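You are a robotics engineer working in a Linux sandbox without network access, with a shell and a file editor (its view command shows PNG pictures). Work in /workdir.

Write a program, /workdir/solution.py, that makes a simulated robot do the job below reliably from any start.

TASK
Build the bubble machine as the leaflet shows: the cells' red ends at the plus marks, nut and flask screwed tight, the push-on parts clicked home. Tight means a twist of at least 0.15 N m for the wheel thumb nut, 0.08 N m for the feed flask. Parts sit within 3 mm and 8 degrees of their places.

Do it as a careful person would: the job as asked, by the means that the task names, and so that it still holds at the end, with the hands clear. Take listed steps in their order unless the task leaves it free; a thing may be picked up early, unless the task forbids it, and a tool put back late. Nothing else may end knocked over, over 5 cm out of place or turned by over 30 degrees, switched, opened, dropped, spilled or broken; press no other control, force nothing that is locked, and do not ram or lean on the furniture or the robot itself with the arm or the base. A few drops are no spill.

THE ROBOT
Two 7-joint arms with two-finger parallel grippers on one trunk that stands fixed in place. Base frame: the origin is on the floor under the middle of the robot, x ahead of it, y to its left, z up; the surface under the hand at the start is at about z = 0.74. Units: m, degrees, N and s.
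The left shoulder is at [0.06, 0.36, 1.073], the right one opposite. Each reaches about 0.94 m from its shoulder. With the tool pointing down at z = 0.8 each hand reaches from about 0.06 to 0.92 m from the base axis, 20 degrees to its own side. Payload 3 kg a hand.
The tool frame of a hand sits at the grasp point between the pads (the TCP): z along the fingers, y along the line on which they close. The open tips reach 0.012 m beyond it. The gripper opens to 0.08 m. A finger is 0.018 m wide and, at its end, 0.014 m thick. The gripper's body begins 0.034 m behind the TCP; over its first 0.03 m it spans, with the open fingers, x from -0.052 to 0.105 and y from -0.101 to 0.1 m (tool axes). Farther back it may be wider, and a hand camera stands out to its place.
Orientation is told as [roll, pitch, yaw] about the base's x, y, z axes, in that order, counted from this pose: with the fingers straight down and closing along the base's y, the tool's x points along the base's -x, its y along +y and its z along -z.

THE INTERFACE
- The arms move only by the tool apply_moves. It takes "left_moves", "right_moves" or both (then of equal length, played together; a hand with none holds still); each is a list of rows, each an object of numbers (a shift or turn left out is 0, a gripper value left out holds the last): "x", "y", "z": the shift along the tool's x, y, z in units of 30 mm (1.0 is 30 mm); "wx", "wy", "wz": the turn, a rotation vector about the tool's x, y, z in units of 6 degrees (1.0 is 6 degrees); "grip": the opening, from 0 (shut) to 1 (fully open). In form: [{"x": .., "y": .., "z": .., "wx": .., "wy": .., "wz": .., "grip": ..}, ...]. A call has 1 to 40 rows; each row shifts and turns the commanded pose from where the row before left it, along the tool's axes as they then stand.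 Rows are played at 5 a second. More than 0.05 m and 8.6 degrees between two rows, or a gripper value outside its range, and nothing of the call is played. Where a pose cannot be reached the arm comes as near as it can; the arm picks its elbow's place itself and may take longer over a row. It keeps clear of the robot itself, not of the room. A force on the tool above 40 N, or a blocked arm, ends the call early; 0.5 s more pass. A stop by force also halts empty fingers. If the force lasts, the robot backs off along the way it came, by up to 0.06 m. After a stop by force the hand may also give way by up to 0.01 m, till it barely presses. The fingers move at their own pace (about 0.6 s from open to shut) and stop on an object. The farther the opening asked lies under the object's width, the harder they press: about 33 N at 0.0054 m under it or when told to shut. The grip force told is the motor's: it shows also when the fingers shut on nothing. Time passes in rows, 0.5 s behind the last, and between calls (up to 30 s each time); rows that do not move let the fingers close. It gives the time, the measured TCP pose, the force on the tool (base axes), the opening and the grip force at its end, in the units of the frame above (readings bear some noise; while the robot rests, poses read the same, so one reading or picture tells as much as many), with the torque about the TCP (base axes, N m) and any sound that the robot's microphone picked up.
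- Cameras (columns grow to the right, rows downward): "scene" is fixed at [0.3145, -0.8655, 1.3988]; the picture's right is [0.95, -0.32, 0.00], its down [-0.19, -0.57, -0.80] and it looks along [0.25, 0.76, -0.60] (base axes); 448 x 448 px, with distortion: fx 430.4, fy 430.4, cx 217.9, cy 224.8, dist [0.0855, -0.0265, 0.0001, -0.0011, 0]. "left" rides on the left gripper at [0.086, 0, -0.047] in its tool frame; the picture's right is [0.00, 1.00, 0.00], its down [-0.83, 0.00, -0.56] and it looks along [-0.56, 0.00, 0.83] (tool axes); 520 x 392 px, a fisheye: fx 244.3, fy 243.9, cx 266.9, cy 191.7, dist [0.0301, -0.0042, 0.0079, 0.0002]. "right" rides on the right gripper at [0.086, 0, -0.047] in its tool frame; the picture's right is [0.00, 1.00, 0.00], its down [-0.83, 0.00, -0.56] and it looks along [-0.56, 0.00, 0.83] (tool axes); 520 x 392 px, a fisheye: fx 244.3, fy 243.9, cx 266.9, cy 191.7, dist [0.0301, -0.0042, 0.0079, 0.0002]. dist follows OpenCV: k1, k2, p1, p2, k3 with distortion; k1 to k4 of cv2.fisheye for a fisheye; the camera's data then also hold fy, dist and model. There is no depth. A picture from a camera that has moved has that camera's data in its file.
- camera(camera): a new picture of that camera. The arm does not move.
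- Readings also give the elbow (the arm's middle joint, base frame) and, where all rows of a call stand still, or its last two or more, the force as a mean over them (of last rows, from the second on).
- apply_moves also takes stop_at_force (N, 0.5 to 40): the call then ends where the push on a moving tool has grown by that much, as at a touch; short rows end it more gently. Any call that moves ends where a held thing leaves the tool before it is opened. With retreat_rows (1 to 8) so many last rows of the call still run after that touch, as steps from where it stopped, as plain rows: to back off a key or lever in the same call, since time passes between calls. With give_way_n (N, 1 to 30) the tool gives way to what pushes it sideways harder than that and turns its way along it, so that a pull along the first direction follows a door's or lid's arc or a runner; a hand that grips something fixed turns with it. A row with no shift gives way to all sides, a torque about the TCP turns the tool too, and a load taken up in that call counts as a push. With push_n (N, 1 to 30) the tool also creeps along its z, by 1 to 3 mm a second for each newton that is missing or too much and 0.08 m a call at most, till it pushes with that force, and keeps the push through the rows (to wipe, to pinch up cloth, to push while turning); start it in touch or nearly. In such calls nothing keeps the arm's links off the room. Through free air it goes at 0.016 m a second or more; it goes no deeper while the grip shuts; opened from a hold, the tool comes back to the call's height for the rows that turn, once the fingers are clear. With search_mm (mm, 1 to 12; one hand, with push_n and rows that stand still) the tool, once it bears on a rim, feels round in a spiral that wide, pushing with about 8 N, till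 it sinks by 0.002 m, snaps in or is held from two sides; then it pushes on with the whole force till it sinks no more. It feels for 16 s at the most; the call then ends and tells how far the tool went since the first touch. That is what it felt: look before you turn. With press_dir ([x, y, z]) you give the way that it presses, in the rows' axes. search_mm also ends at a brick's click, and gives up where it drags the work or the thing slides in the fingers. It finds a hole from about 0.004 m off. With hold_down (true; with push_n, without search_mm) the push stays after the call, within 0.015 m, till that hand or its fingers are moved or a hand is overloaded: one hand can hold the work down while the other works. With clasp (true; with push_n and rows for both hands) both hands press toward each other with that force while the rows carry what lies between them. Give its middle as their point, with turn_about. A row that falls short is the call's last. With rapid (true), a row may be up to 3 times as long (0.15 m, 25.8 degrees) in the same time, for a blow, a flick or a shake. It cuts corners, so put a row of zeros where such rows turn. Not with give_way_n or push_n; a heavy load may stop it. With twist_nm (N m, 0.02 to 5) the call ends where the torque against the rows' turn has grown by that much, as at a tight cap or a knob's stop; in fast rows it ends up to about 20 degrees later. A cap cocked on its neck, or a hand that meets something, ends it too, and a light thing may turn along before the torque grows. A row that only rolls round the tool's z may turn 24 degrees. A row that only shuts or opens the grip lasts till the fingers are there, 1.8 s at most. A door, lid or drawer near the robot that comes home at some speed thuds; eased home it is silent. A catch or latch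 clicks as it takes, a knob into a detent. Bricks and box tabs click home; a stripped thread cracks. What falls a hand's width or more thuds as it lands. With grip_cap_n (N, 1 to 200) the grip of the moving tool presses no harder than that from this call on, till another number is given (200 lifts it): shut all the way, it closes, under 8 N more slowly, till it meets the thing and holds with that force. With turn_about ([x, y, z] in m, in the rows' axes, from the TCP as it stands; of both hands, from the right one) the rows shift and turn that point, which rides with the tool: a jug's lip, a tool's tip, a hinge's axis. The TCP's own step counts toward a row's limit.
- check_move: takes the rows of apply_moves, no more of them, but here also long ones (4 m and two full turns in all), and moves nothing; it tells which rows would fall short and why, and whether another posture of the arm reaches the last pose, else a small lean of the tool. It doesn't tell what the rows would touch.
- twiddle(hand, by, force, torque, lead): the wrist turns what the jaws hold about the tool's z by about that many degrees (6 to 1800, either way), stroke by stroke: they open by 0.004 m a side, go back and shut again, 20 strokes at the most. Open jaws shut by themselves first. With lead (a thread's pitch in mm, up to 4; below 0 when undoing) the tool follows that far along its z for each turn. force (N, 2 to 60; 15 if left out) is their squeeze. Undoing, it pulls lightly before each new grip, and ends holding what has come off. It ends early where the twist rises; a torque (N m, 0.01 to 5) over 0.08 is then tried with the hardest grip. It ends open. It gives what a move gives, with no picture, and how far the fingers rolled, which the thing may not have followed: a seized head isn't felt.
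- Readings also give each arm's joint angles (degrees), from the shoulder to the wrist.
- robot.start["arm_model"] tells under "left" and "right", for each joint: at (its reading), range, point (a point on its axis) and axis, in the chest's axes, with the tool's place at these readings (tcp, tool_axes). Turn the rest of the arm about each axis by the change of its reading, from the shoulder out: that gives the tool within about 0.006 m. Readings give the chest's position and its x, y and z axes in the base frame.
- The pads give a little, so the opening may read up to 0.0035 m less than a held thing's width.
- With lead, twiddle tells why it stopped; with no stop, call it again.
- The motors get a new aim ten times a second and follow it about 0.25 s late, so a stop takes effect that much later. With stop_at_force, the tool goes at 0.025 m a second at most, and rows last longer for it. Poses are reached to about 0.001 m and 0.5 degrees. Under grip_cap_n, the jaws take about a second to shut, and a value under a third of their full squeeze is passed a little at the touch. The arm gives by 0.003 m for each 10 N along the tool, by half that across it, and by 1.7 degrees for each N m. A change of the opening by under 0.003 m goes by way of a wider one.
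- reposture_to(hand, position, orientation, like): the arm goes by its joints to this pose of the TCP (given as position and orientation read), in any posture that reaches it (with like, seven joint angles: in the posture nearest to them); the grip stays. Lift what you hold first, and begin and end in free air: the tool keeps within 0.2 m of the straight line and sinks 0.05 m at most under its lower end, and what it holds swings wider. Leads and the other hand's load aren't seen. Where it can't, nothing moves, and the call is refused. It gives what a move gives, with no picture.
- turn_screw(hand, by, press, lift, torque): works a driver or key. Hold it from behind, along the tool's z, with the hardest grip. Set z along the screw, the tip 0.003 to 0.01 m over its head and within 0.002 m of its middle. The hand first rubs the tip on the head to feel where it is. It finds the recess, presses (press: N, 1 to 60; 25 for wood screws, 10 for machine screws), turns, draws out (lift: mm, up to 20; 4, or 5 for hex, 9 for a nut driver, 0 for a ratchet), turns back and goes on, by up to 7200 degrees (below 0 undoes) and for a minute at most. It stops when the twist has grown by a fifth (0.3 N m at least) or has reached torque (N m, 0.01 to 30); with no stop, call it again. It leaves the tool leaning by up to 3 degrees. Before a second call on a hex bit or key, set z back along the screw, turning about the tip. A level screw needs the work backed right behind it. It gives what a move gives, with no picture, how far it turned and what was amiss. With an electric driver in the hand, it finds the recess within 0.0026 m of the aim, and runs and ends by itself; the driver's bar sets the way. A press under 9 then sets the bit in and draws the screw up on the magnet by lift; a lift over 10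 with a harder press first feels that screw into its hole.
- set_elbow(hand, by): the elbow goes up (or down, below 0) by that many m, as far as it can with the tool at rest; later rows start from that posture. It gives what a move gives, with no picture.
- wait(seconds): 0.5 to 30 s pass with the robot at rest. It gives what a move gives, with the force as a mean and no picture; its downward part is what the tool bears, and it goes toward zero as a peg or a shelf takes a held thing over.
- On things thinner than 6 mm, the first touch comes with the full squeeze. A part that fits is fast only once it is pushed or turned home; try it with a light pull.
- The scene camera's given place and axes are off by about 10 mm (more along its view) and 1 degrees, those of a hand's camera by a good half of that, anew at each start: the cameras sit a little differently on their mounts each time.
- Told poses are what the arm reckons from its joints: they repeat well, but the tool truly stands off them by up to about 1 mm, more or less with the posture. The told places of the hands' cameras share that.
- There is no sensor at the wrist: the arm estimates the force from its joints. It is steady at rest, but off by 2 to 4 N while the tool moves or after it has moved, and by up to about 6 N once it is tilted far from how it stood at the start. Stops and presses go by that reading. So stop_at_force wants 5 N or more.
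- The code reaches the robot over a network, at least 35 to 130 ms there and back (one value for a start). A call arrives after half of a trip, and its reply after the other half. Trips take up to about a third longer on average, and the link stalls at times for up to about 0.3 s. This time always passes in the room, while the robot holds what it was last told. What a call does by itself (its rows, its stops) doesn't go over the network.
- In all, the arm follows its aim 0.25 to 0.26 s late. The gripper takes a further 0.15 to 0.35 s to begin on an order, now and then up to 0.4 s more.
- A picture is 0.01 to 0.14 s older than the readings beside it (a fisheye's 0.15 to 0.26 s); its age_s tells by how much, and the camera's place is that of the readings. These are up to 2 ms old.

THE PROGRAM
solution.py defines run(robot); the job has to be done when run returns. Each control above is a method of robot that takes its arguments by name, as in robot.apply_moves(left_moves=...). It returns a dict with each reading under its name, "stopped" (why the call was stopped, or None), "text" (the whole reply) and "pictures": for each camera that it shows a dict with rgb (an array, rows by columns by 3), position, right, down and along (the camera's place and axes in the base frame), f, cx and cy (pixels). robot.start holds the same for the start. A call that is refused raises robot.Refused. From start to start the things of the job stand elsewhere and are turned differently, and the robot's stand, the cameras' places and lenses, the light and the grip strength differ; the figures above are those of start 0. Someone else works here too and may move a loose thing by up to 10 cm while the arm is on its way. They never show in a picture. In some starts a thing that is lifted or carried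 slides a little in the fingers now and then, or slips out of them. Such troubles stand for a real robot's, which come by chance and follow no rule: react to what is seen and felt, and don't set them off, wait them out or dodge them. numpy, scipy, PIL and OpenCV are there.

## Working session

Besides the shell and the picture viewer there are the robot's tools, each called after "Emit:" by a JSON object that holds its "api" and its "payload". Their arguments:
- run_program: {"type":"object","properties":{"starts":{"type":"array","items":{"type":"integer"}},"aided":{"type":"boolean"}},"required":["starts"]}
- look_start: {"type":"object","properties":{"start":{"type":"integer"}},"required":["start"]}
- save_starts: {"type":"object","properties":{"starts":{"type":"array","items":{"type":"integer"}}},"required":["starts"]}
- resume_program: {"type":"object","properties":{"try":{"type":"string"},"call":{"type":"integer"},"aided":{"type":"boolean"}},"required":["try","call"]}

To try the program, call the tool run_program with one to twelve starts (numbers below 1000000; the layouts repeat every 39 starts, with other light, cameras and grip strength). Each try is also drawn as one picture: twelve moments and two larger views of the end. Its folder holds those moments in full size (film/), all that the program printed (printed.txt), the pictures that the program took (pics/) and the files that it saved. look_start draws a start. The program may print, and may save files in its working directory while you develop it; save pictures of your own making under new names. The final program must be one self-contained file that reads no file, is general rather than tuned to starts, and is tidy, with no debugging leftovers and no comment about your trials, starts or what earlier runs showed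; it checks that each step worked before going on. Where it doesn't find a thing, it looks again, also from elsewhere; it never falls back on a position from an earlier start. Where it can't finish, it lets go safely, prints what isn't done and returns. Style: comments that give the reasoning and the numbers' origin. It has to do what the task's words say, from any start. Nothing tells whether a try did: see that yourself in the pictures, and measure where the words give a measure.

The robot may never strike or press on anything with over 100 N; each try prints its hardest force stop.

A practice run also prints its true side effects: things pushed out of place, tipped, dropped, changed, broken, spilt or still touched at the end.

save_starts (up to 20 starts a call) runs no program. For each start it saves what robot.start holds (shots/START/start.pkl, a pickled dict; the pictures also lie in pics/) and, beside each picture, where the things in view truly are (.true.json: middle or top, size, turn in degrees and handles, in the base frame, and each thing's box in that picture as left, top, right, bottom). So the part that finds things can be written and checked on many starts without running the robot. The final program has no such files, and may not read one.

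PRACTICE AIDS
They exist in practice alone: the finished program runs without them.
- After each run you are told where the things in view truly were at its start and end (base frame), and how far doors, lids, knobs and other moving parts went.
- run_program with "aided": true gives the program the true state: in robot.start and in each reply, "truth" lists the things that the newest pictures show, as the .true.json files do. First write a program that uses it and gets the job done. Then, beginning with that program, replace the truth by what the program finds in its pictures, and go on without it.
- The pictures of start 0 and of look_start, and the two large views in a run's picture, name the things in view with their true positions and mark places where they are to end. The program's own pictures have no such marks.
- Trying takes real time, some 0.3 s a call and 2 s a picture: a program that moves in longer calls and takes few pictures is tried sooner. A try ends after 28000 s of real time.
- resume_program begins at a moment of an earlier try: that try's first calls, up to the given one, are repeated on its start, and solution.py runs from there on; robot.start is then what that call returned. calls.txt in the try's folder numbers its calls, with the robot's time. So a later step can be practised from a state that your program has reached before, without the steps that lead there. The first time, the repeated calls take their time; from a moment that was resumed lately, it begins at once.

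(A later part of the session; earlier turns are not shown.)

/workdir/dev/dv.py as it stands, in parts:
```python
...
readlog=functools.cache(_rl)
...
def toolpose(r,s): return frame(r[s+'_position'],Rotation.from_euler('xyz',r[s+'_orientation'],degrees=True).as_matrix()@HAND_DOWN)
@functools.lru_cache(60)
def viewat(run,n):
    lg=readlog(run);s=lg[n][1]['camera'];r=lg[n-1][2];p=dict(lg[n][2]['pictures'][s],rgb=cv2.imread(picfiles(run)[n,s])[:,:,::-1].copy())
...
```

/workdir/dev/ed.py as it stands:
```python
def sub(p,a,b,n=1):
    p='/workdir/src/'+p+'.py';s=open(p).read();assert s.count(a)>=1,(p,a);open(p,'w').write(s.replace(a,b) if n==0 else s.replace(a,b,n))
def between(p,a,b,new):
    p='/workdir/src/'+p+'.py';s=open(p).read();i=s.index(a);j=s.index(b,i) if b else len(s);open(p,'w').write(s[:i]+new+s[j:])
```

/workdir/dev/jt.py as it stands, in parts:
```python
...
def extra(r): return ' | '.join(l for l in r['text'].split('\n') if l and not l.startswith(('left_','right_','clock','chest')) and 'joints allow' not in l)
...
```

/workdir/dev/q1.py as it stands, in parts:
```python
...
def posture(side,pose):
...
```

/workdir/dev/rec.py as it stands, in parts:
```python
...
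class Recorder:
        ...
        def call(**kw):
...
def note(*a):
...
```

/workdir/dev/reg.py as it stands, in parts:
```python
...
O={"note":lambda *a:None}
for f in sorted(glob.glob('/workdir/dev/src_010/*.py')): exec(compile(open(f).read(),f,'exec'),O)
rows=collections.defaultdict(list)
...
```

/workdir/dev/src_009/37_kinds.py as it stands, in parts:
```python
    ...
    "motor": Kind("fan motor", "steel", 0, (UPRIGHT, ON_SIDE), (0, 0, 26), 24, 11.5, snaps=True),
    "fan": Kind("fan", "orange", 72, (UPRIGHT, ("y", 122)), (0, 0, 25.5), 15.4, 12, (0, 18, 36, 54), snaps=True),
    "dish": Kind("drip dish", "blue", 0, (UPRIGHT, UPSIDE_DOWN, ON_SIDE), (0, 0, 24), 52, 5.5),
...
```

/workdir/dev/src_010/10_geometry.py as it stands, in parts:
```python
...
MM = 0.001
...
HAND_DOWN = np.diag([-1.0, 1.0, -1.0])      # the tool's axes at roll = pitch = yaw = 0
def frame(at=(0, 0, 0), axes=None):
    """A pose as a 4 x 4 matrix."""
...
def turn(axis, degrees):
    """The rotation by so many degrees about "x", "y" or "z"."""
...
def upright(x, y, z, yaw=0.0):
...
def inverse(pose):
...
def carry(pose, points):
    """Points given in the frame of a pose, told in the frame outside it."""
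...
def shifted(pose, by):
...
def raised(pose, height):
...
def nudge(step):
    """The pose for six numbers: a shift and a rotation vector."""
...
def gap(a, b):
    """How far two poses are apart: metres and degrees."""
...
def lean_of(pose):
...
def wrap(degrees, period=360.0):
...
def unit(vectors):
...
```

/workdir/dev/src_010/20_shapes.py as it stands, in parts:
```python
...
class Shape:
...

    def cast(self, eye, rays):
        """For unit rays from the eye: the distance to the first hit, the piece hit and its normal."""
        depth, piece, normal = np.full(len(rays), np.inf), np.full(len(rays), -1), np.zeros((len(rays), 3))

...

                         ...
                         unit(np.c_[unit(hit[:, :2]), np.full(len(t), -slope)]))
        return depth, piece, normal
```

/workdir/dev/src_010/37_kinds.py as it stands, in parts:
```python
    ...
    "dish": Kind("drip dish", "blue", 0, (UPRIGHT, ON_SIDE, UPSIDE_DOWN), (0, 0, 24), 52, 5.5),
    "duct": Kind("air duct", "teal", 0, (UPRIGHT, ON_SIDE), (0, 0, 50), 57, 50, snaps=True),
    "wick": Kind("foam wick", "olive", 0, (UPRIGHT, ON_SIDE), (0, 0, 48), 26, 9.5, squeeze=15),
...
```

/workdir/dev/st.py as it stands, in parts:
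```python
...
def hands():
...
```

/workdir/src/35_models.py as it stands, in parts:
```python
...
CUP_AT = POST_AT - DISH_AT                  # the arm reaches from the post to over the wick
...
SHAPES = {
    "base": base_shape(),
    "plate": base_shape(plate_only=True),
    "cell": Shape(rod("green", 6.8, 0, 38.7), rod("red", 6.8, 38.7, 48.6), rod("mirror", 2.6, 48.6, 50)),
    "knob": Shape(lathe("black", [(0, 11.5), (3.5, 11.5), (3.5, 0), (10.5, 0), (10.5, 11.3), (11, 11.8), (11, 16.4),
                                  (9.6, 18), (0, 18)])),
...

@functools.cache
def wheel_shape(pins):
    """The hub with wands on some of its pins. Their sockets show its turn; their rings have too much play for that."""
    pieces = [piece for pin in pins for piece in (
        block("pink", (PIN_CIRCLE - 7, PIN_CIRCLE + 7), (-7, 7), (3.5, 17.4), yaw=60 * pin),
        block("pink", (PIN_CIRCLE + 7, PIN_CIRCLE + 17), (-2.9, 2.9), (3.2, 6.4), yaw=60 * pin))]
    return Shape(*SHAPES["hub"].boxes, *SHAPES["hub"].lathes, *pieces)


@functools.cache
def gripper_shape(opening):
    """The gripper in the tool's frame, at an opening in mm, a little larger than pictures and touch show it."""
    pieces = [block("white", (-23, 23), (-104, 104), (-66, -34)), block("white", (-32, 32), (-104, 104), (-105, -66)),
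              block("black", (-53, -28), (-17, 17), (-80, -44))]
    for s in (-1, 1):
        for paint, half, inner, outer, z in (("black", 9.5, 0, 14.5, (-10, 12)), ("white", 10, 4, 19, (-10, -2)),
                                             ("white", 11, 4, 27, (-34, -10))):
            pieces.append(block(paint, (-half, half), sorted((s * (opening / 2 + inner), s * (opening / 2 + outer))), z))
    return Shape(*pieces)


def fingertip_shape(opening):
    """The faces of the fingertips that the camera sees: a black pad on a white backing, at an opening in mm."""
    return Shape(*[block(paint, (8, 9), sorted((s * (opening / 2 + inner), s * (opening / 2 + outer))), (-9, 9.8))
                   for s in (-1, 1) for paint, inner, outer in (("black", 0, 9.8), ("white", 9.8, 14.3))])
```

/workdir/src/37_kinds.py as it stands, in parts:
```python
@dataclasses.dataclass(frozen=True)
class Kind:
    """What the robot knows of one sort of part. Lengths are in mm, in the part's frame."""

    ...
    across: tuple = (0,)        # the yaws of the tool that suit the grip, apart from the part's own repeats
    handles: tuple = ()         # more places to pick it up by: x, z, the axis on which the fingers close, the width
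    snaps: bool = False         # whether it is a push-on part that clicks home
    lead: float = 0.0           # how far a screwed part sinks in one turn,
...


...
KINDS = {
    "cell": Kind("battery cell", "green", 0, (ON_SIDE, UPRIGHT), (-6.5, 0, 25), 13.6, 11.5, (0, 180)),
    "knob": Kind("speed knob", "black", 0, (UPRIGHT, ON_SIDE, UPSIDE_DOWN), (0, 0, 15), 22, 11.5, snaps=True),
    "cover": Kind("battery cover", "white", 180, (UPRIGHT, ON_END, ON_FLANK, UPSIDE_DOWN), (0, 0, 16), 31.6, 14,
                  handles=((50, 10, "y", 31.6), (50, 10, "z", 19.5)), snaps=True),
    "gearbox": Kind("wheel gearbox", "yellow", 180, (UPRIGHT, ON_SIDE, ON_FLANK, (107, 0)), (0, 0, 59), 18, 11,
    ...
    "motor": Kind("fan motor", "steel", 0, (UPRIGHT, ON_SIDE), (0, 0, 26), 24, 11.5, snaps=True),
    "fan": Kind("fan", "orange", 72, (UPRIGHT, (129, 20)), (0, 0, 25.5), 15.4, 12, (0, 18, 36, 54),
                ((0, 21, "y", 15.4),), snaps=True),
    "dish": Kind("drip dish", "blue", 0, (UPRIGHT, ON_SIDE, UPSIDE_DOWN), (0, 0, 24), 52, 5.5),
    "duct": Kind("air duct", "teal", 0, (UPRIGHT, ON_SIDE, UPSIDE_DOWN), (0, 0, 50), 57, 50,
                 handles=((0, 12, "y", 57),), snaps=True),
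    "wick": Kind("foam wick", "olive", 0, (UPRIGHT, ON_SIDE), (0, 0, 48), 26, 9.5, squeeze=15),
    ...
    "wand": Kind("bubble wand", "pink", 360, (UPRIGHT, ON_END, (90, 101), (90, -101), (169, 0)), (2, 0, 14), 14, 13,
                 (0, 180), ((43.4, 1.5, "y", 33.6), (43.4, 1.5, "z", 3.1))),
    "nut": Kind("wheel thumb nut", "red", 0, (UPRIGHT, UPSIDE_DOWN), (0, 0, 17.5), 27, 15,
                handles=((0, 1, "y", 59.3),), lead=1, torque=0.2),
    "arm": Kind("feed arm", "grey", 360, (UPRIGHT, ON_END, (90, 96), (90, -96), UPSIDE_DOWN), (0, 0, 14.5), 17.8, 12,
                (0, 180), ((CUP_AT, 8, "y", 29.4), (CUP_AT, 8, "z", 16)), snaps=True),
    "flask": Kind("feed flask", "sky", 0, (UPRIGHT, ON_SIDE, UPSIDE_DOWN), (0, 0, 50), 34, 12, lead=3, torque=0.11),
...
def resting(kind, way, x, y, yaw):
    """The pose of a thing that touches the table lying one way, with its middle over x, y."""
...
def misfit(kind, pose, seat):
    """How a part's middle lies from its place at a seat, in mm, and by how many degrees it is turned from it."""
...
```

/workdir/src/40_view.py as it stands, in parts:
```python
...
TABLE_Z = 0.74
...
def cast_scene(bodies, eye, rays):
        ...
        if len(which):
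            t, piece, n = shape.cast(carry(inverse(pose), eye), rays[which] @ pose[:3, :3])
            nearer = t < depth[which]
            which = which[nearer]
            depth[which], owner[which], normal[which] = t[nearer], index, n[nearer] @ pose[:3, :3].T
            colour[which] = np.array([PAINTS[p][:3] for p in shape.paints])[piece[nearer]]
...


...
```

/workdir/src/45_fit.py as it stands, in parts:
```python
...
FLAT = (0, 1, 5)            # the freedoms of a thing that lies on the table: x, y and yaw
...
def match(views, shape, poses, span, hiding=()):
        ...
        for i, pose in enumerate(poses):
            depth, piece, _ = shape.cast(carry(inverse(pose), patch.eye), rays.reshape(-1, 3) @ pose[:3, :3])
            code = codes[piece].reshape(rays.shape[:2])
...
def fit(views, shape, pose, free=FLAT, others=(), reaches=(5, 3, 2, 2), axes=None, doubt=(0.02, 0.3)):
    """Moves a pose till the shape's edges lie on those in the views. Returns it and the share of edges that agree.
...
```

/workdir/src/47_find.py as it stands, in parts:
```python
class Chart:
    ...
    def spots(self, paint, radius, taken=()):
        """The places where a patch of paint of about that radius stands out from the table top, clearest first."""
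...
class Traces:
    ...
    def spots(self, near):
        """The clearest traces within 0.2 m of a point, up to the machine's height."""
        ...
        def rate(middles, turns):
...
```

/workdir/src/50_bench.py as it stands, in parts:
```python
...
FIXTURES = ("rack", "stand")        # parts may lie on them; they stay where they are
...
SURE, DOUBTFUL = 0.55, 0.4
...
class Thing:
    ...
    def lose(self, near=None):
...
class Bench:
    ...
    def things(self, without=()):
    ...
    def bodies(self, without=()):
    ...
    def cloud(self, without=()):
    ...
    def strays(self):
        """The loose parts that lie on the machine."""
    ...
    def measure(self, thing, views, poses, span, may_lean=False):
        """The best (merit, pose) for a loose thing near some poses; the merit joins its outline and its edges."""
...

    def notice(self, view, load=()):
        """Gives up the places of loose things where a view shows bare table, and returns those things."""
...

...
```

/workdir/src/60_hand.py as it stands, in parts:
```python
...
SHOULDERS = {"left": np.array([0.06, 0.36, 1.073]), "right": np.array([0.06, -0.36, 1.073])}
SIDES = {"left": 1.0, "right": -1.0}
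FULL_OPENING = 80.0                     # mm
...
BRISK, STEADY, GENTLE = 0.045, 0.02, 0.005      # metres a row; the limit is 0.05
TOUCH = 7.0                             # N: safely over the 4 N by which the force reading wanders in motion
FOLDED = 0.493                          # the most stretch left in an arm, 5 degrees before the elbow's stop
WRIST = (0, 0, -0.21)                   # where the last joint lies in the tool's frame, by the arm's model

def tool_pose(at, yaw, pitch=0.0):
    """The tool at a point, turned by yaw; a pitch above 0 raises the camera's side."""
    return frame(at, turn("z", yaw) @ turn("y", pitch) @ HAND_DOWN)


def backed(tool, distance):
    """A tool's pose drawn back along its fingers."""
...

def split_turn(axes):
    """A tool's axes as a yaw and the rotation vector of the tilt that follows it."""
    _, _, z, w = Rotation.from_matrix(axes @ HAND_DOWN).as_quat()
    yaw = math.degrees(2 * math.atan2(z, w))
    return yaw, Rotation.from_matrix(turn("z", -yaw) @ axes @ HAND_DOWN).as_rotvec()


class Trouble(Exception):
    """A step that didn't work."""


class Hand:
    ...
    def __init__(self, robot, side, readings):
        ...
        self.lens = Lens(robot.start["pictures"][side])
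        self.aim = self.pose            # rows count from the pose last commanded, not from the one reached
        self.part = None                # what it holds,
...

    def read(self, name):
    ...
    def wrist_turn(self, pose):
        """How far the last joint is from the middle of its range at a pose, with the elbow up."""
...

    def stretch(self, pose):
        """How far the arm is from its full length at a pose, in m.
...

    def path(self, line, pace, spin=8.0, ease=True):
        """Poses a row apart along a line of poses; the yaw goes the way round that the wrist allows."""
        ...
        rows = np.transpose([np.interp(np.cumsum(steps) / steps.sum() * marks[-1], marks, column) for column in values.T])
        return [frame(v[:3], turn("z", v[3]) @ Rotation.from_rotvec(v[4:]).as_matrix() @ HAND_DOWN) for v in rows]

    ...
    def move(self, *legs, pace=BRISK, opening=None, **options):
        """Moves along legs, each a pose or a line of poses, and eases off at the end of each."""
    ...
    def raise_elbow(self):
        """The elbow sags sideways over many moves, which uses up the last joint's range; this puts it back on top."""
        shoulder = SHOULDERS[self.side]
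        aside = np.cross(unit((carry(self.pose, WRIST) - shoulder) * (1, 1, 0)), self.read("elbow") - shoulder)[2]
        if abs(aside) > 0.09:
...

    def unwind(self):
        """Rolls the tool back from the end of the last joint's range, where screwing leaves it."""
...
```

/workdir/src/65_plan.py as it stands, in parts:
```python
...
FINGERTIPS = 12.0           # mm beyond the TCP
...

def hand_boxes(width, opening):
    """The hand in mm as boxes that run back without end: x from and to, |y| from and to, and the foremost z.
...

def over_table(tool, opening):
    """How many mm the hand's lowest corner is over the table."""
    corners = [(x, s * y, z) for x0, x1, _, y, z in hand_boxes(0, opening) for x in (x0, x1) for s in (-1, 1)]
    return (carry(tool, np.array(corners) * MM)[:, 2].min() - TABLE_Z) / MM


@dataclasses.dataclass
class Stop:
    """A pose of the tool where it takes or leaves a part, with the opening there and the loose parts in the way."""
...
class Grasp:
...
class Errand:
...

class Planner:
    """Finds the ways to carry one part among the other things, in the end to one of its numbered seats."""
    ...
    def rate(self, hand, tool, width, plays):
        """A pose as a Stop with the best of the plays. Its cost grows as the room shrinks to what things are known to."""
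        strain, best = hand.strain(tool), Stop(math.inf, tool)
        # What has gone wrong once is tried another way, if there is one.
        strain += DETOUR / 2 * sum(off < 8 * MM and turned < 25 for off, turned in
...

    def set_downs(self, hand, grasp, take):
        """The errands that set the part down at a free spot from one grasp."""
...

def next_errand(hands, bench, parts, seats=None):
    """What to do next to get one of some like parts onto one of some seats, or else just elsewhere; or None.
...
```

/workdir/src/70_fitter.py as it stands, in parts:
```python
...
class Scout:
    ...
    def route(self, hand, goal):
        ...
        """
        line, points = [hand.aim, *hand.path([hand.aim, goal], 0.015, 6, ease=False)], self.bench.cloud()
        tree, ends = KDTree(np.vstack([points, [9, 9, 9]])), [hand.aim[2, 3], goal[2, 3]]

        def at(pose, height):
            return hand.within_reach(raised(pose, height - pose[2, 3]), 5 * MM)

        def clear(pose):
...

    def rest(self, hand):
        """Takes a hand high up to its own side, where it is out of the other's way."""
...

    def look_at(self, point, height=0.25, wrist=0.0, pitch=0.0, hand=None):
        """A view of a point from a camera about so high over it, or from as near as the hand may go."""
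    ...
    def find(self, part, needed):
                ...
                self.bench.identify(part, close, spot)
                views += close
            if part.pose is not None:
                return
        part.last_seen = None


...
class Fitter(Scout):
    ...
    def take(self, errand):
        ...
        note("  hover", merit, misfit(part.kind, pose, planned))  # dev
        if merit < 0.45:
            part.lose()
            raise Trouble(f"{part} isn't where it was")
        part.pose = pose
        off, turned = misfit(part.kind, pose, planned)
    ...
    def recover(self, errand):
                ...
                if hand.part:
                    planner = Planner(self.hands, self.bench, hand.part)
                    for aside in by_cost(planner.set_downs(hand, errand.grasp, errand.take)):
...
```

```bash
cd /workdir; cp -r src dev/src_011; cd dev; cat > /tmp/e1.py <<'E'
import sys;sys.path.insert(0,'/workdir/dev')
from ed import *
# ---- A
between('60_hand','def split_turn','class Trouble','''def split_turn(axes):
    """A tool's axes as a yaw and the rotation vector, in the room's axes, of the tilt that follows it."""
    _, _, z, w = Rotation.from_matrix(axes @ HAND_DOWN).as_quat()
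    yaw = math.degrees(2 * math.atan2(z, w))
    return yaw, Rotation.from_matrix(axes @ HAND_DOWN @ turn("z", -yaw)).as_rotvec()


''')
between('60_hand','FOLDED = ','\n\ndef tool_pose','''# By the arm's model: the lengths from shoulder to elbow and on to the wrist, how far the last joint lies beside the
# wrist, and where it lies in the tool's frame.
UPPER_ARM, FOREARM, WRIST_OFFSET, LAST_JOINT = 0.3266, 0.3928, 0.088, (0, 0, -0.21)
FOLDED = 0.226                          # the wrist's least distance from the shoulder, 5 degrees before the elbow's stop
''')
between('60_hand','    def stretch(self','    def path(','''    def posture(self, pose):
        """The seven joint angles at a pose with the elbow on top, and the wrist's distance from the shoulder."""
        mirror = np.array([1, -SIDES[self.side], 1])
        out, along = (carry(pose, LAST_JOINT) - SHOULDERS[self.side]) * mirror, pose[:3, 2] * mirror
        forearm = out
        for _ in range(3):          # the offset lies in the plane of forearm and tool, so the two settle together
            wrist = out - WRIST_OFFSET * unit(forearm - (forearm @ along) * along)
            span = math.hypot(*wrist)
            upper, lower = (math.degrees(math.acos(wrist[2] / span) + sign * math.acos(
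                min(1.0, max(-1.0, (own ** 2 + span ** 2 - other ** 2) / (2 * own * span)))))
                for sign, own, other in ((-1, UPPER_ARM, FOREARM), (1, FOREARM, UPPER_ARM)))
            # Both links are cranked at the elbow, by 14.6 and 12.1 degrees.
            swing, upper, lower = math.degrees(math.atan2(wrist[1], wrist[0])), upper - 14.6, lower + 12.1
            axes = turn("z", swing) @ turn("y", lower)
            forearm = axes[:, 2]
        x, y, z = along @ axes
        twist, bend = math.degrees(math.atan2(y, x)), math.degrees(math.atan2(math.hypot(x, y), z))
        x, y, _ = (pose[:3, 1] * mirror * mirror[1]) @ axes @ turn("z", twist) @ turn("y", bend)
        return np.array([swing, upper, 0, lower - upper, twist, bend, wrap(math.degrees(math.atan2(-x, y)) + 45) - 45]), span

    def leeway(self, pose):
        """How far a pose may shift outward and inward before the arm is at a limit, in m; and the last joint's turn.

        Inward the arm folds up, or the forearm comes into line with the tool, where the wrist would have to spin
        round. A degree of that counts as 2 mm, and a bend to the side helps less than one downward.
        """
        (*_, twist, bend, roll), span = self.posture(pose)
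        bend *= math.cos(math.radians(twist)) + 0.6 * abs(math.sin(math.radians(twist)))
        return UPPER_ARM + FOREARM - span, min(span - FOLDED, 2 * MM * bend), abs(roll + 45)

    def strain(self, pose):
        """A cost that grows toward the limits of arm and wrist at a pose and on the way in, and is endless beyond."""
        # Far over on the other side it would meet the other arm, even with that at rest.
        across = max(0, *(-SIDES[self.side] * carry(pose, np.array([(0, 0, 0), LAST_JOINT]))[:, 1]))
        if across > 0.34:
            return math.inf
        *slacks, roll = self.leeway(pose)
        if min(slacks) < 8 * MM or roll > 152:
            return math.inf
        slack, roll = min(*slacks, *self.leeway(backed(pose, 0.05))[:2]), max(roll, abs(self.wrist_turn(pose)))
        if slack < 8 * MM or roll > 152:
            return math.inf
        return (0.02 / slack) ** 2 + (roll / 110) ** 4 + (across / 0.22) ** 4

    def within_reach(self, pose, spare=0.03):
        """The pose, shifted level toward the shoulder or away from it as far as need be."""
        step = 5 * MM * unit((pose[:3, 3] - SHOULDERS[self.side]) * (1, 1, 0))
        for _ in range(60):
            outward, inward, _ = self.leeway(pose)
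            if min(outward, inward) > spare or inward < spare < outward < spare + 5 * MM:
                break
            pose = shifted(pose, -step if outward < spare else step)
        return pose

''')
sub('60_hand','frame(v[:3], turn("z", v[3]) @ Rotation.from_rotvec(v[4:]).as_matrix() @ HAND_DOWN)','frame(v[:3], Rotation.from_rotvec(v[4:]).as_matrix() @ turn("z", v[3]) @ HAND_DOWN)')
sub('60_hand','carry(self.pose, WRIST)','carry(self.pose, LAST_JOINT)',0)
sub('60_hand','''    def unwind(self):''','''    def awry(self):
        """By how many degrees a joint has wound away from the posture with the elbow on top."""
        return abs(self.read("joint angles") - self.posture(self.pose)[0]).max()

    def untangle(self):
        """Takes the arm up to its rest, as far as it gets, and there by its joints to the usual posture."""
        self.move(self.within_reach(raised(self.aim, max(0, self.rest[2, 3] - self.aim[2, 3]))), self.rest)
        note("  UNTANGLE", self.side, self.read("joint angles"), self.pose[:3, 3] / MM)  # dev
        with contextlib.suppress(self.robot.Refused):
            self.call("reposture_to", hand=self.side, position=self.rest[:3, 3].tolist(), orientation=[0, 0, 0],
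                      like=self.posture(self.rest)[0].tolist())
        self.aim = self.pose
        note("    now", self.read("joint angles"), self.pose[:3, 3] / MM)  # dev

    def unwind(self):''')
sub('60_hand','''        self.aim = self.pose            # rows''','''        self.rest = tool_pose((0.36, 0.56 * SIDES[side], 1.06), 0)      # high up and out of the other hand's way
        self.aim = self.pose            # rows''')
between('70_fitter','    def rest(self','    def look_at','''    def travel(self, hand, goal, opening=None):
        """Takes a hand to a pose. Among the things it comes down slowly, feeling for one that has been put in its way."""
        # A posture that has gone far awry is put right beforehand, and any other once the arm keeps falling short.
        for limit in (math.inf if hand.part else 100, 60, 0):
            if hand.awry() > limit:
                hand.untangle()
            line = self.route(hand, goal)
            low = goal[2, 3] < min(TABLE_Z + 0.17, line[-1][2, 3] - 5 * MM)
            reply = hand.move(line[0], line, *([] if low else [goal]), pace=STEADY if hand.part else BRISK, opening=opening)
            if not reply["stopped"]:
                hand.raise_elbow()
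                if low and gap(hand.pose, line[-1])[0] < 4 * MM:
                    reply = hand.move(goal, pace=STEADY, stop_at_force=1.5 * TOUCH)
            if reply["stopped"]:
                raise Trouble(f"the {hand.side} hand was {reply['stopped']}")
            if gap(hand.pose, goal)[0] < 4 * MM:
                return
            note("  short", gap(hand.pose, goal)[0] / MM, extra(reply), hand.read("joint angles"))  # dev
        raise Trouble(f"the {hand.side} hand couldn't reach its goal")

    def rest(self, hand):
        if gap(hand.aim, hand.rest)[0] > 0.02:
            self.travel(hand, hand.rest)

    def go(self, hand, goal, opening=None):
        """Takes a hand to a pose, once the other is out of the way."""
        for other in self.hands:
            if other is not hand:
                self.rest(other)
        self.travel(hand, goal, opening)

''')
sub('70_fitter','''        line, points = [hand.aim, *hand.path([hand.aim, goal], 0.015, 6, ease=False)], self.bench.cloud()
''','''        line, points = [hand.aim, *hand.path([hand.aim, goal], 0.015, 6, ease=False)], self.bench.cloud()
        if hand.aim[:3, 2] @ goal[:3, 2] < 0.85:        # from one tilt to quite another it passes upright
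            half = line[len(line) // 2]
            half = tool_pose(half[:3, 3], split_turn(half[:3, :3])[0])
            line = [hand.aim, *hand.path([hand.aim, half, goal], 0.015, 6, ease=False)]
''')
# ---- C, D
between('65_plan','def over_table','@dataclasses.dataclass\nclass Stop','''def over_table(tool, opening):
    """How many mm the hand's lowest corner is over the table."""
    x0, x1, _, y, z = hand_boxes(0, opening).T
    up_x, up_y, up_z, height = tool[2]
    return (height - TABLE_Z) / MM + (np.minimum(up_x * x0, up_x * x1) - abs(up_y) * y + up_z * z).min()


''')
sub('65_plan','def hand_boxes(width','@functools.lru_cache\ndef hand_boxes(width')
between('65_plan','@functools.cache\ndef repeats','class Planner','''@functools.cache
def repeats(kind):
    """The turns about its own z that leave a part as it was. A cell's would roll the hand over, so it has none."""
    return np.array([upright(0, 0, 0, yaw) for yaw in range(0, 360, 360 if kind == "cell" else KINDS[kind].repeat or 15)])


def usable(tool):
    """Whether the hand leans by no more than 62 degrees: beyond that the wrist would come down among the things."""
    return tool[2, 2] < -0.47


def pinches(shape, axes, pitches):
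    """Where the fingers hold a shape as they close along the y of some axes: (tool's pose in its frame, width, cost).

    They need two faces square to the pads and opposite each other, and must pass nothing wider on their way in.
    """
    half, far = int(shape.radius / MM) + 12, 100
    x, z = np.meshgrid(*[np.arange(-half, half + 1) * MM] * 2)
    # Maps of a mm a cell: how far the shape stands out toward each finger, and its width where it can be held.
    maps, square = [], True
    for way in (axes[:, 1], -axes[:, 1]):
        rays = unit(np.outer(x, axes[:, 0]) + np.outer(z, axes[:, 2]) - far * way)
        depth, _, normal = shape.cast(np.eye(4), shape.middle + far * way, rays)
        maps.append(np.maximum((far - depth) / MM, -99))
        square &= abs(normal @ way) > 0.985
    maps.append(np.where(square & (sum(maps) < FULL_OPENING - TAKING[-1]), sum(maps), -99))
    maps = np.stack(maps, axis=-1).reshape(*x.shape, 3).astype(np.float32)
    for pitch in pitches:
        turned = cv2.warpAffine(maps, cv2.getRotationMatrix2D((half, half), -pitch, 1), x.shape,
                                flags=cv2.INTER_NEAREST, borderMode=cv2.BORDER_REPLICATE)
        # What lies in the way of fingers that go 2 mm astray; and the palm is 34 mm behind the TCP.
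        out = cv2.dilate(turned, np.ones((48, 23)), anchor=(11, 33))
        deepest = np.argmax(turned[..., 0].max(axis=1) > -99) + 32
        for bite in (1, 3, 6, 12):          # by how many mm the hold lies inside the pads' edges
            side = 9 - min(bite + 1, 6)
            widths = cv2.dilate(turned[..., 2], np.ones((21 - bite, 2 * side + 1)), anchor=(side, 8))
            holds = ((widths > 0) & (widths > out[..., 0] + out[..., 1] - 1))[:deepest + 1]
            holds[:, (np.arange(x.shape[1]) - half) % 5 > 0] = False
            for row, column in np.argwhere(holds[1:] & ~holds[:-1]) + (1, 0):
                at = np.array([column - half, (out[row, column, 0] - out[row, column, 1]) / 2, row - half])
                # Far from its middle, a part's weight may swing it round in the fingers.
                cost = 4 / bite + math.hypot(at[0], at[2] + FINGERTIPS - bite) / 40
                yield frame(shape.middle, axes @ turn("y", pitch)) @ frame(at * MM), round(widths[row, column]), cost


def releases(name, across):
    """The ways to let a part go on the table with the fingers closed along one of its axes: (cost, released, rest).

    It may lean about that axis and fall to rest by itself. The share of its toppling angle that is safe grows with
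    that angle, since a tall part would swing over to its other side where a flat one just falls flat.
    """
    kind, shape, options = KINDS[name], SHAPES[name], []
    for (rank, (lean, roll)), half in itertools.product(enumerate(kind.rests), (0, 180)):
        rest = resting(name, (lean, roll + half), 0, 0, 0)
        if half and kind.repeat not in (0, 180) or abs(rest[2, :3] @ across) > 0.2:
            continue
        options.append((2 * DETOUR * rank, rest, rest))
        for side in (-1, 1):
            poses = [rest @ nudge(np.r_[0, 0, 0, side * math.radians(angle) * across]) for angle in range(91)]
            # It falls back for as long as leaning lifts its middle; the first 5 degrees pass over the model's bumps.
            heights = [np.mean(z) - np.min(z) for z in (carry(pose, shape.skin)[:, 2] for pose in poses)]
            topples = 5 + np.argmax(np.diff(heights[5:], append=0) < 0)
            safe = topples ** 2 // 90
            for angle in (*range(safe, 3, -7), *range(safe + 7, topples, 7)):
                released = raised(poses[angle], TABLE_Z - carry(poses[angle], shape.skin)[:, 2].min())
                options.append((2 * DETOUR * rank + 1 + angle / 15 + 5 * DETOUR * (angle > safe), released, rest))
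    return sorted(options, key=lambda option: option[0])


@functools.cache
def relay_grasps(name):
    """All the grasps from which a part can be set on the table, each with its best way to do that."""
    grasps, period = [], 360 // len(repeats(name))
    ways = [(turn("z", yaw), 360) for yaw in range(0, period, 15)] + [(turn("x", roll), period) for roll in (90, -90)]
    for axes, pitches in ways:
        options = releases(name, axes[:, 1])
        for tool, width, cost in pinches(SHAPES[name], axes, range(0, pitches, 8) if options else ()):
            for more, released, rest in options:
                if usable(released @ tool) and over_table(released @ tool, width + LEAVING[-1]) > 1:
                    grasps.append(Grasp(inverse(tool), width, released, rest, cost + more))
                    break
    return by_cost(grasps)


''')
sub('65_plan','''        strain, best = hand.strain(tool), Stop(math.inf, tool)
''','''        best = Stop(math.inf, tool)
        if over_table(tool, width + plays[-1]) <= 1 or (strain := hand.strain(tool)) == math.inf:
            return best
''')
between('65_plan','    def set_downs(','def next_errand','''    def set_down(self, hand, grasp, take):
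        """The best errand that sets the part down at a free spot from one grasp."""
        sequels, best = self.sequels(grasp.rest), Stop(math.inf, take.tool)
        least = min([20 * DETOUR, *(more for more, _, _ in sequels)])
        for (cost, (x, y, _)), yaw in itertools.product(self.spots(hand), range(0, 360, 30)):
            place = upright(x, y, 0, yaw)
            leave = self.rate(hand, place @ grasp.released @ inverse(grasp.hold), grasp.width, LEAVING)
            if not leave.blockers and leave.cost + cost + least < best.cost:
                leave.cost += cost + min([20 * DETOUR, *(more + one.strain(place @ tool) for more, one, tool in sequels)])
                best = min(best, leave, key=lambda stop: stop.cost)
        return Errand(hand, self.part, grasp, take, best)

    def relays(self, count=4):
        """The errands that set the part down elsewhere, from each hand's best few grasps that aren't alike."""
        for hand in self.hands:
            takes = []
            for grasp in relay_grasps(self.part.kind):
                if len(takes) >= count and takes[count - 1][0].cost < grasp.cost + 2:
                    break
                take = self.best_stop(hand, self.part.pose, grasp, TAKING)
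                if take.cost < math.inf:
                    take.cost += grasp.cost + (180 - lean_of(take.tool)) / 25
                    alike = [entry for entry in takes if gap(entry[0].tool, take.tool)[1] < 12]
                    if all(take.cost < other.cost for other, _ in alike):
                        takes = sorted([(take, grasp), *(entry for entry in takes if entry not in alike)],
                                       key=lambda entry: entry[0].cost)
            for take, grasp in takes[:count]:
                yield self.set_down(hand, grasp, take)


def first_free(errands, hands, bench):
    """The cheapest errand with nothing in its way, or one that clears the way for it; None if there is neither."""
    @functools.cache
    def clearings(blocker):
        return by_cost(errand for errand in Planner(hands, bench, blocker).relays() if not errand.blockers)

    for errand in by_cost(errands):
        if all(map(clearings, errand.blockers)):
            return clearings(errand.blockers[0])[0] if errand.blockers else errand
    return None


''')
sub('65_plan','@dataclasses.dataclass\n','@dataclasses.dataclass(eq=False)\n',0)
between('70_fitter','                    planner = Planner(self.hands, self.bench, hand.part)','                break\n            except','''                    aside = Planner(self.hands, self.bench, hand.part).set_down(hand, errand.grasp, errand.take)
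                    if aside.leave.cost < math.inf:
                        return self.set_down(aside)
''')
# kinds without handles
sub('37_kinds','''    handles: tuple = ()         # more places to pick it up by: x, z, the axis on which the fingers close, the width
''','')
sub('37_kinds',''', 31.6, 14,
                  handles=((50, 10, "y", 31.6), (50, 10, "z", 19.5)), snaps=True),''',''', 31.6, 14,
                  snaps=True),''')
sub('37_kinds',''', (0, 18, 36, 54),
                ((0, 21, "y", 15.4),), snaps=True),''',''', (0, 18, 36, 54), snaps=True),''')
sub('37_kinds',''', 57, 50,
                 handles=((0, 12, "y", 57),), snaps=True),''',''', 57, 50, snaps=True),''')
sub('37_kinds','(0, 180), ((43.4, 1.5, "y", 33.6), (43.4, 1.5, "z", 3.1))),','(0, 180)),')
sub('37_kinds',''', 27, 15,
                handles=((0, 1, "y", 59.3),), lead=1''',''', 27, 15, lead=1''')
sub('37_kinds','(0, 180), ((CUP_AT, 8, "y", 29.4), (CUP_AT, 8, "z", 16)), snaps=True),','(0, 180), snaps=True),')
# ---- B
sub('20_shapes','''    def cast(self, eye, rays):
        """For unit rays from the eye: the distance to the first hit, the piece hit and its normal."""
''','''    def cast(self, pose, eye, rays):
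        """For unit rays from the eye to the shape at a pose: the distance to the first hit, the piece hit, its normal."""
        eye, rays = carry(inverse(pose), eye), rays @ pose[:3, :3]
''')
sub('20_shapes','''        return depth, piece, normal''','''        if {"mirror", "steel"} <= set(self.paints):
            # Bright metal shows the table where it turns a ray downward; elsewhere it shows the room, like any steel.
            upward = (rays - 2 * (rays * normal).sum(axis=1, keepdims=True) * normal) @ pose[2, :3] > 0
            piece[upward & (piece >= 0) & (np.array(self.paints)[piece] == "mirror")] = self.paints.index("steel")
        return depth, piece, normal @ pose[:3, :3].T''')
sub('40_view','shape.cast(carry(inverse(pose), eye), rays[which] @ pose[:3, :3])','shape.cast(pose, eye, rays[which])')
sub('40_view','t[nearer], index, n[nearer] @ pose[:3, :3].T','t[nearer], index, n[nearer]')
sub('45_fit','shape.cast(carry(inverse(pose), patch.eye), rays.reshape(-1, 3) @ pose[:3, :3])','shape.cast(pose, patch.eye, rays.reshape(-1, 3))')
# ---- F
sub('70_fitter','''        if merit < 0.45:
            part.lose()
            raise Trouble(f"{part} isn't where it was")
''','''        if merit < 0.45:            # from a slant or in the hand's shadow its paint may fail, and then its edges decide
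            pose, agreed = fit([view], part.shape, planned, FLAT, bench.bodies([part]))
            note("  edges", agreed, misfit(part.kind, pose, planned))  # dev
            if agreed < 0.65:
                part.lose()
                raise Trouble(f"{part} isn't where it was")
''')
# ---- E
sub('50_bench','''    def notice(self''','''    def measure_neighbours(self, thing, views):
        """Measures the loose things round one that has been found again, since it may have pushed them."""
        for other in self.things([thing]):
            if other.loose and np.linalg.norm(other.middle - thing.middle) < 0.06 + other.shape.radius:
                about = frame(other.middle)
                turns = [about @ upright(0, 0, 0, yaw) @ inverse(about) @ other.pose for yaw in range(-36, 37, 12)]
                merit, pose = self.measure(other, views, turns, 0.015, may_lean=other in self.strays())
                note("  neighbour", other.kind, merit, misfit(other.kind, pose, other.pose))  # dev
                if merit > SURE:
                    other.pose = pose

    def notice(self''')
sub('70_fitter','''                views += close
            if part.pose is not None:
                return
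''','''                if part.pose is not None:
                    return self.bench.measure_neighbours(part, close)
                views += close
''')
E
python /tmp/e1.py; grep -n "\.cast(\|stretch\|WRIST\b" ../src/* | cut -c1-150; cat lib.py cal5.py | head -40
cat > q2.py <<'E'
from st import *
import time
H=hands()
lg=readlog('011_start2')
for h in H: print(h.posture(toolpose(lg[0][2],h.side))[0].round(1),lg[0][2][h.side+'_joint angles'])
h=H[1]
for z in (.755,.85,.95):
    print(z,[(r,*(np.array(h.leeway(tool_pose((.06+r,.36,z),-45))[:2])/MM).round().astype(int).tolist()) for r in (.2,.25,.28,.3,.35,.4,.5,.7,.78,.8)])
t=time.time()
for i in range(1000): h.strain(tool_pose((.6,.3,.8),-45))
print(time.time()-t)
for k in KINDS:
    if k in FIXTURES: continue
    t=time.time();g=relay_grasps(k);print(k,len(g),'%.1fs'%(time.time()-t),collections.Counter(x.width for x in g).most_common(8))
E
python q2.py
```

```text
../src/40_view.py:106:            t, piece, n = shape.cast(pose, eye, rays[which])
../src/45_fit.py:46:            depth, piece, _ = shape.cast(pose, patch.eye, rays.reshape(-1, 3))
../src/65_plan.py:111:        depth, _, normal = shape.cast(np.eye(4), shape.middle + far * way, rays)
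import os;os.environ.setdefault("OMP_NUM_THREADS","1");os.environ.setdefault("OPENBLAS_NUM_THREADS","1")
import glob,os,json,pickle,sys
def loadsrc(upto='99'):
    g={"note":lambda *a:None}
    for f in sorted(glob.glob('/workdir/src/*.py')):
        if os.path.basename(f)[:2]<=upto: exec(compile(open(f).read(),f,'exec'),g)
    return g
from logs import *
from mont import mont
def crop(v,P,size,out=330,gain=1.3):
    P=np.array(P);e=v.pose[:3,3];z=unit(P-e);x=unit(np.cross(z,UP+[1e-3,0,0]));y=np.cross(z,x)
    g=(np.arange(out)/out-.5)*size;pts=P+g[None,:,None]*x+g[:,None,None]*y
    return np.clip(v.sample(v.project(pts))[:,:,::-1]*gain,0,255).astype(np.uint8)
RUNS5=['005_start3','005_start8','005_start9','005_start16','005_start23','005_start33']
def views5(run):
    f=f'cache_{run}.pkl';c=pickle.load(open(f,'rb')) if os.path.exists(f) else None
    lg=readlog(run);t=[t for t in lg[0][2]['truth'] if t['name']=='machine base'][0];out={};poses={}
    for h in ('right','left'):
        P=pictures(run,h)[1:];L=Lens(P[0][0]);V=[View(p,L,toolpose(r,h),r[h+'_gripper_width']) for p,r in P];out[h]=V
        if c: L.error=c[h];continue
        W=[v for v in V if v.opening>.07];pose,_=calibrate(W,SHAPES['plate'],upright(*t['centre'][:2],.74,t['yaw']),(16,12,8,5,3,2));poses[h],_=calibrate(W,SHAPES['base'],pose,(4,3,2,2,2))
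    if not c:
        c={h:out[h][0].lens.error for h in out};c['base']=poses['right'];pickle.dump(c,open(f,'wb'))
    return out['right']+out['left'],c['base']
NAME={'battery cell':'cell','wheel gearbox':'gearbox','drip dish':'dish','foam wick':'wick','bubble wand':'wand','wheel hub':'hub','battery cover':'cover','speed knob':'knob','fan motor':'motor','machine base':'base'}
def truepose(t):
    k=NAME[t['name']];p=upright(*t['centre'][:2],.74,t['yaw'])
    if k=='wand': p=p@frame((-.0265,0,0))
    if k=='cell': p=upright(*t['centre'],t['yaw'])@frame(axes=turn('y',90))@frame((0,0,-.025))
    return k,p
if __name__=='__main__':
    for r in RUNS5: views5(r)
[  6.3   3.5   0.  122.4   0.   54.1   6.2] [4.5, 3.7, 1.8, 122.7, -0.2, 53.6, 6.4]
[ 5.30e+00  5.50e+00  0.00e+00  1.17e+02 -1.00e-01  5.75e+01  5.50e+00] [5.3, 5.6, 0.0, 117.3, -0.1, 57.1, 5.4]
0.755 [(0.2, 564, -70), (0.25, 525, -31), (0.28, 499, -15), (0.3, 481, -10), (0.35, 436, 1), (0.4, 389, 12), (0.5, 293, 33), (0.7, 98, 81), (0.78, 19, 114), (0.8, -1, 139)]
0.85 [(0.2, 607, -113), (0.25, 557, -63), (0.28, 527, -34), (0.3, 507, -14), (0.35, 457, 36), (0.4, 407, 44), (0.5, 307, 57), (0.7, 107, 96), (0.78, 27, 125), (0.8, 7, 139)]
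0.95 [(0.2, 578, -84), (0.25, 536, -42), (0.28, 509, -15), (0.3, 490, 3), (0.35, 443, 50), (0.4, 395, 81), (0.5, 298, 85), (0.7, 101, 116), (0.78, 22, 144), (0.8, 2, 162)]
0.25927281379699707
cell 11118 1.8s [(13, 9010), (14, 1642), (50, 274), (49, 192)]
knob 718 0.1s [(21, 373), (22, 345)]
cover 6664 1.5s [(19, 3940), (32, 2724)]
gearbox 11150 1.0s [(18, 2582), (8, 2368), (6, 2066), (24, 1598), (36, 1378), (39, 878), (57, 280)]
motor 1120 0.1s [(24, 978), (4, 142)]
fan 755 0.1s [(15, 755)]
dish 1106 0.2s [(52, 1106)]
duct 1448 0.2s [(56, 1158), (57, 290)]
wick 1484 0.1s [(26, 1484)]
hub 387 0.2s [(6, 188), (70, 147), (22, 52)]
wand 12965 1.9s [(33, 4121), (14, 3180), (3, 2986), (34, 1774), (67, 858), (6, 46)]
nut 824 0.2s [(59, 375), (58, 241), (27, 208)]
arm 13358 1.7s [(29, 7292), (16, 4064), (18, 1578), (12, 222), (8, 202)]
flask 1376 0.1s [(34, 1147), (18, 229)]
```

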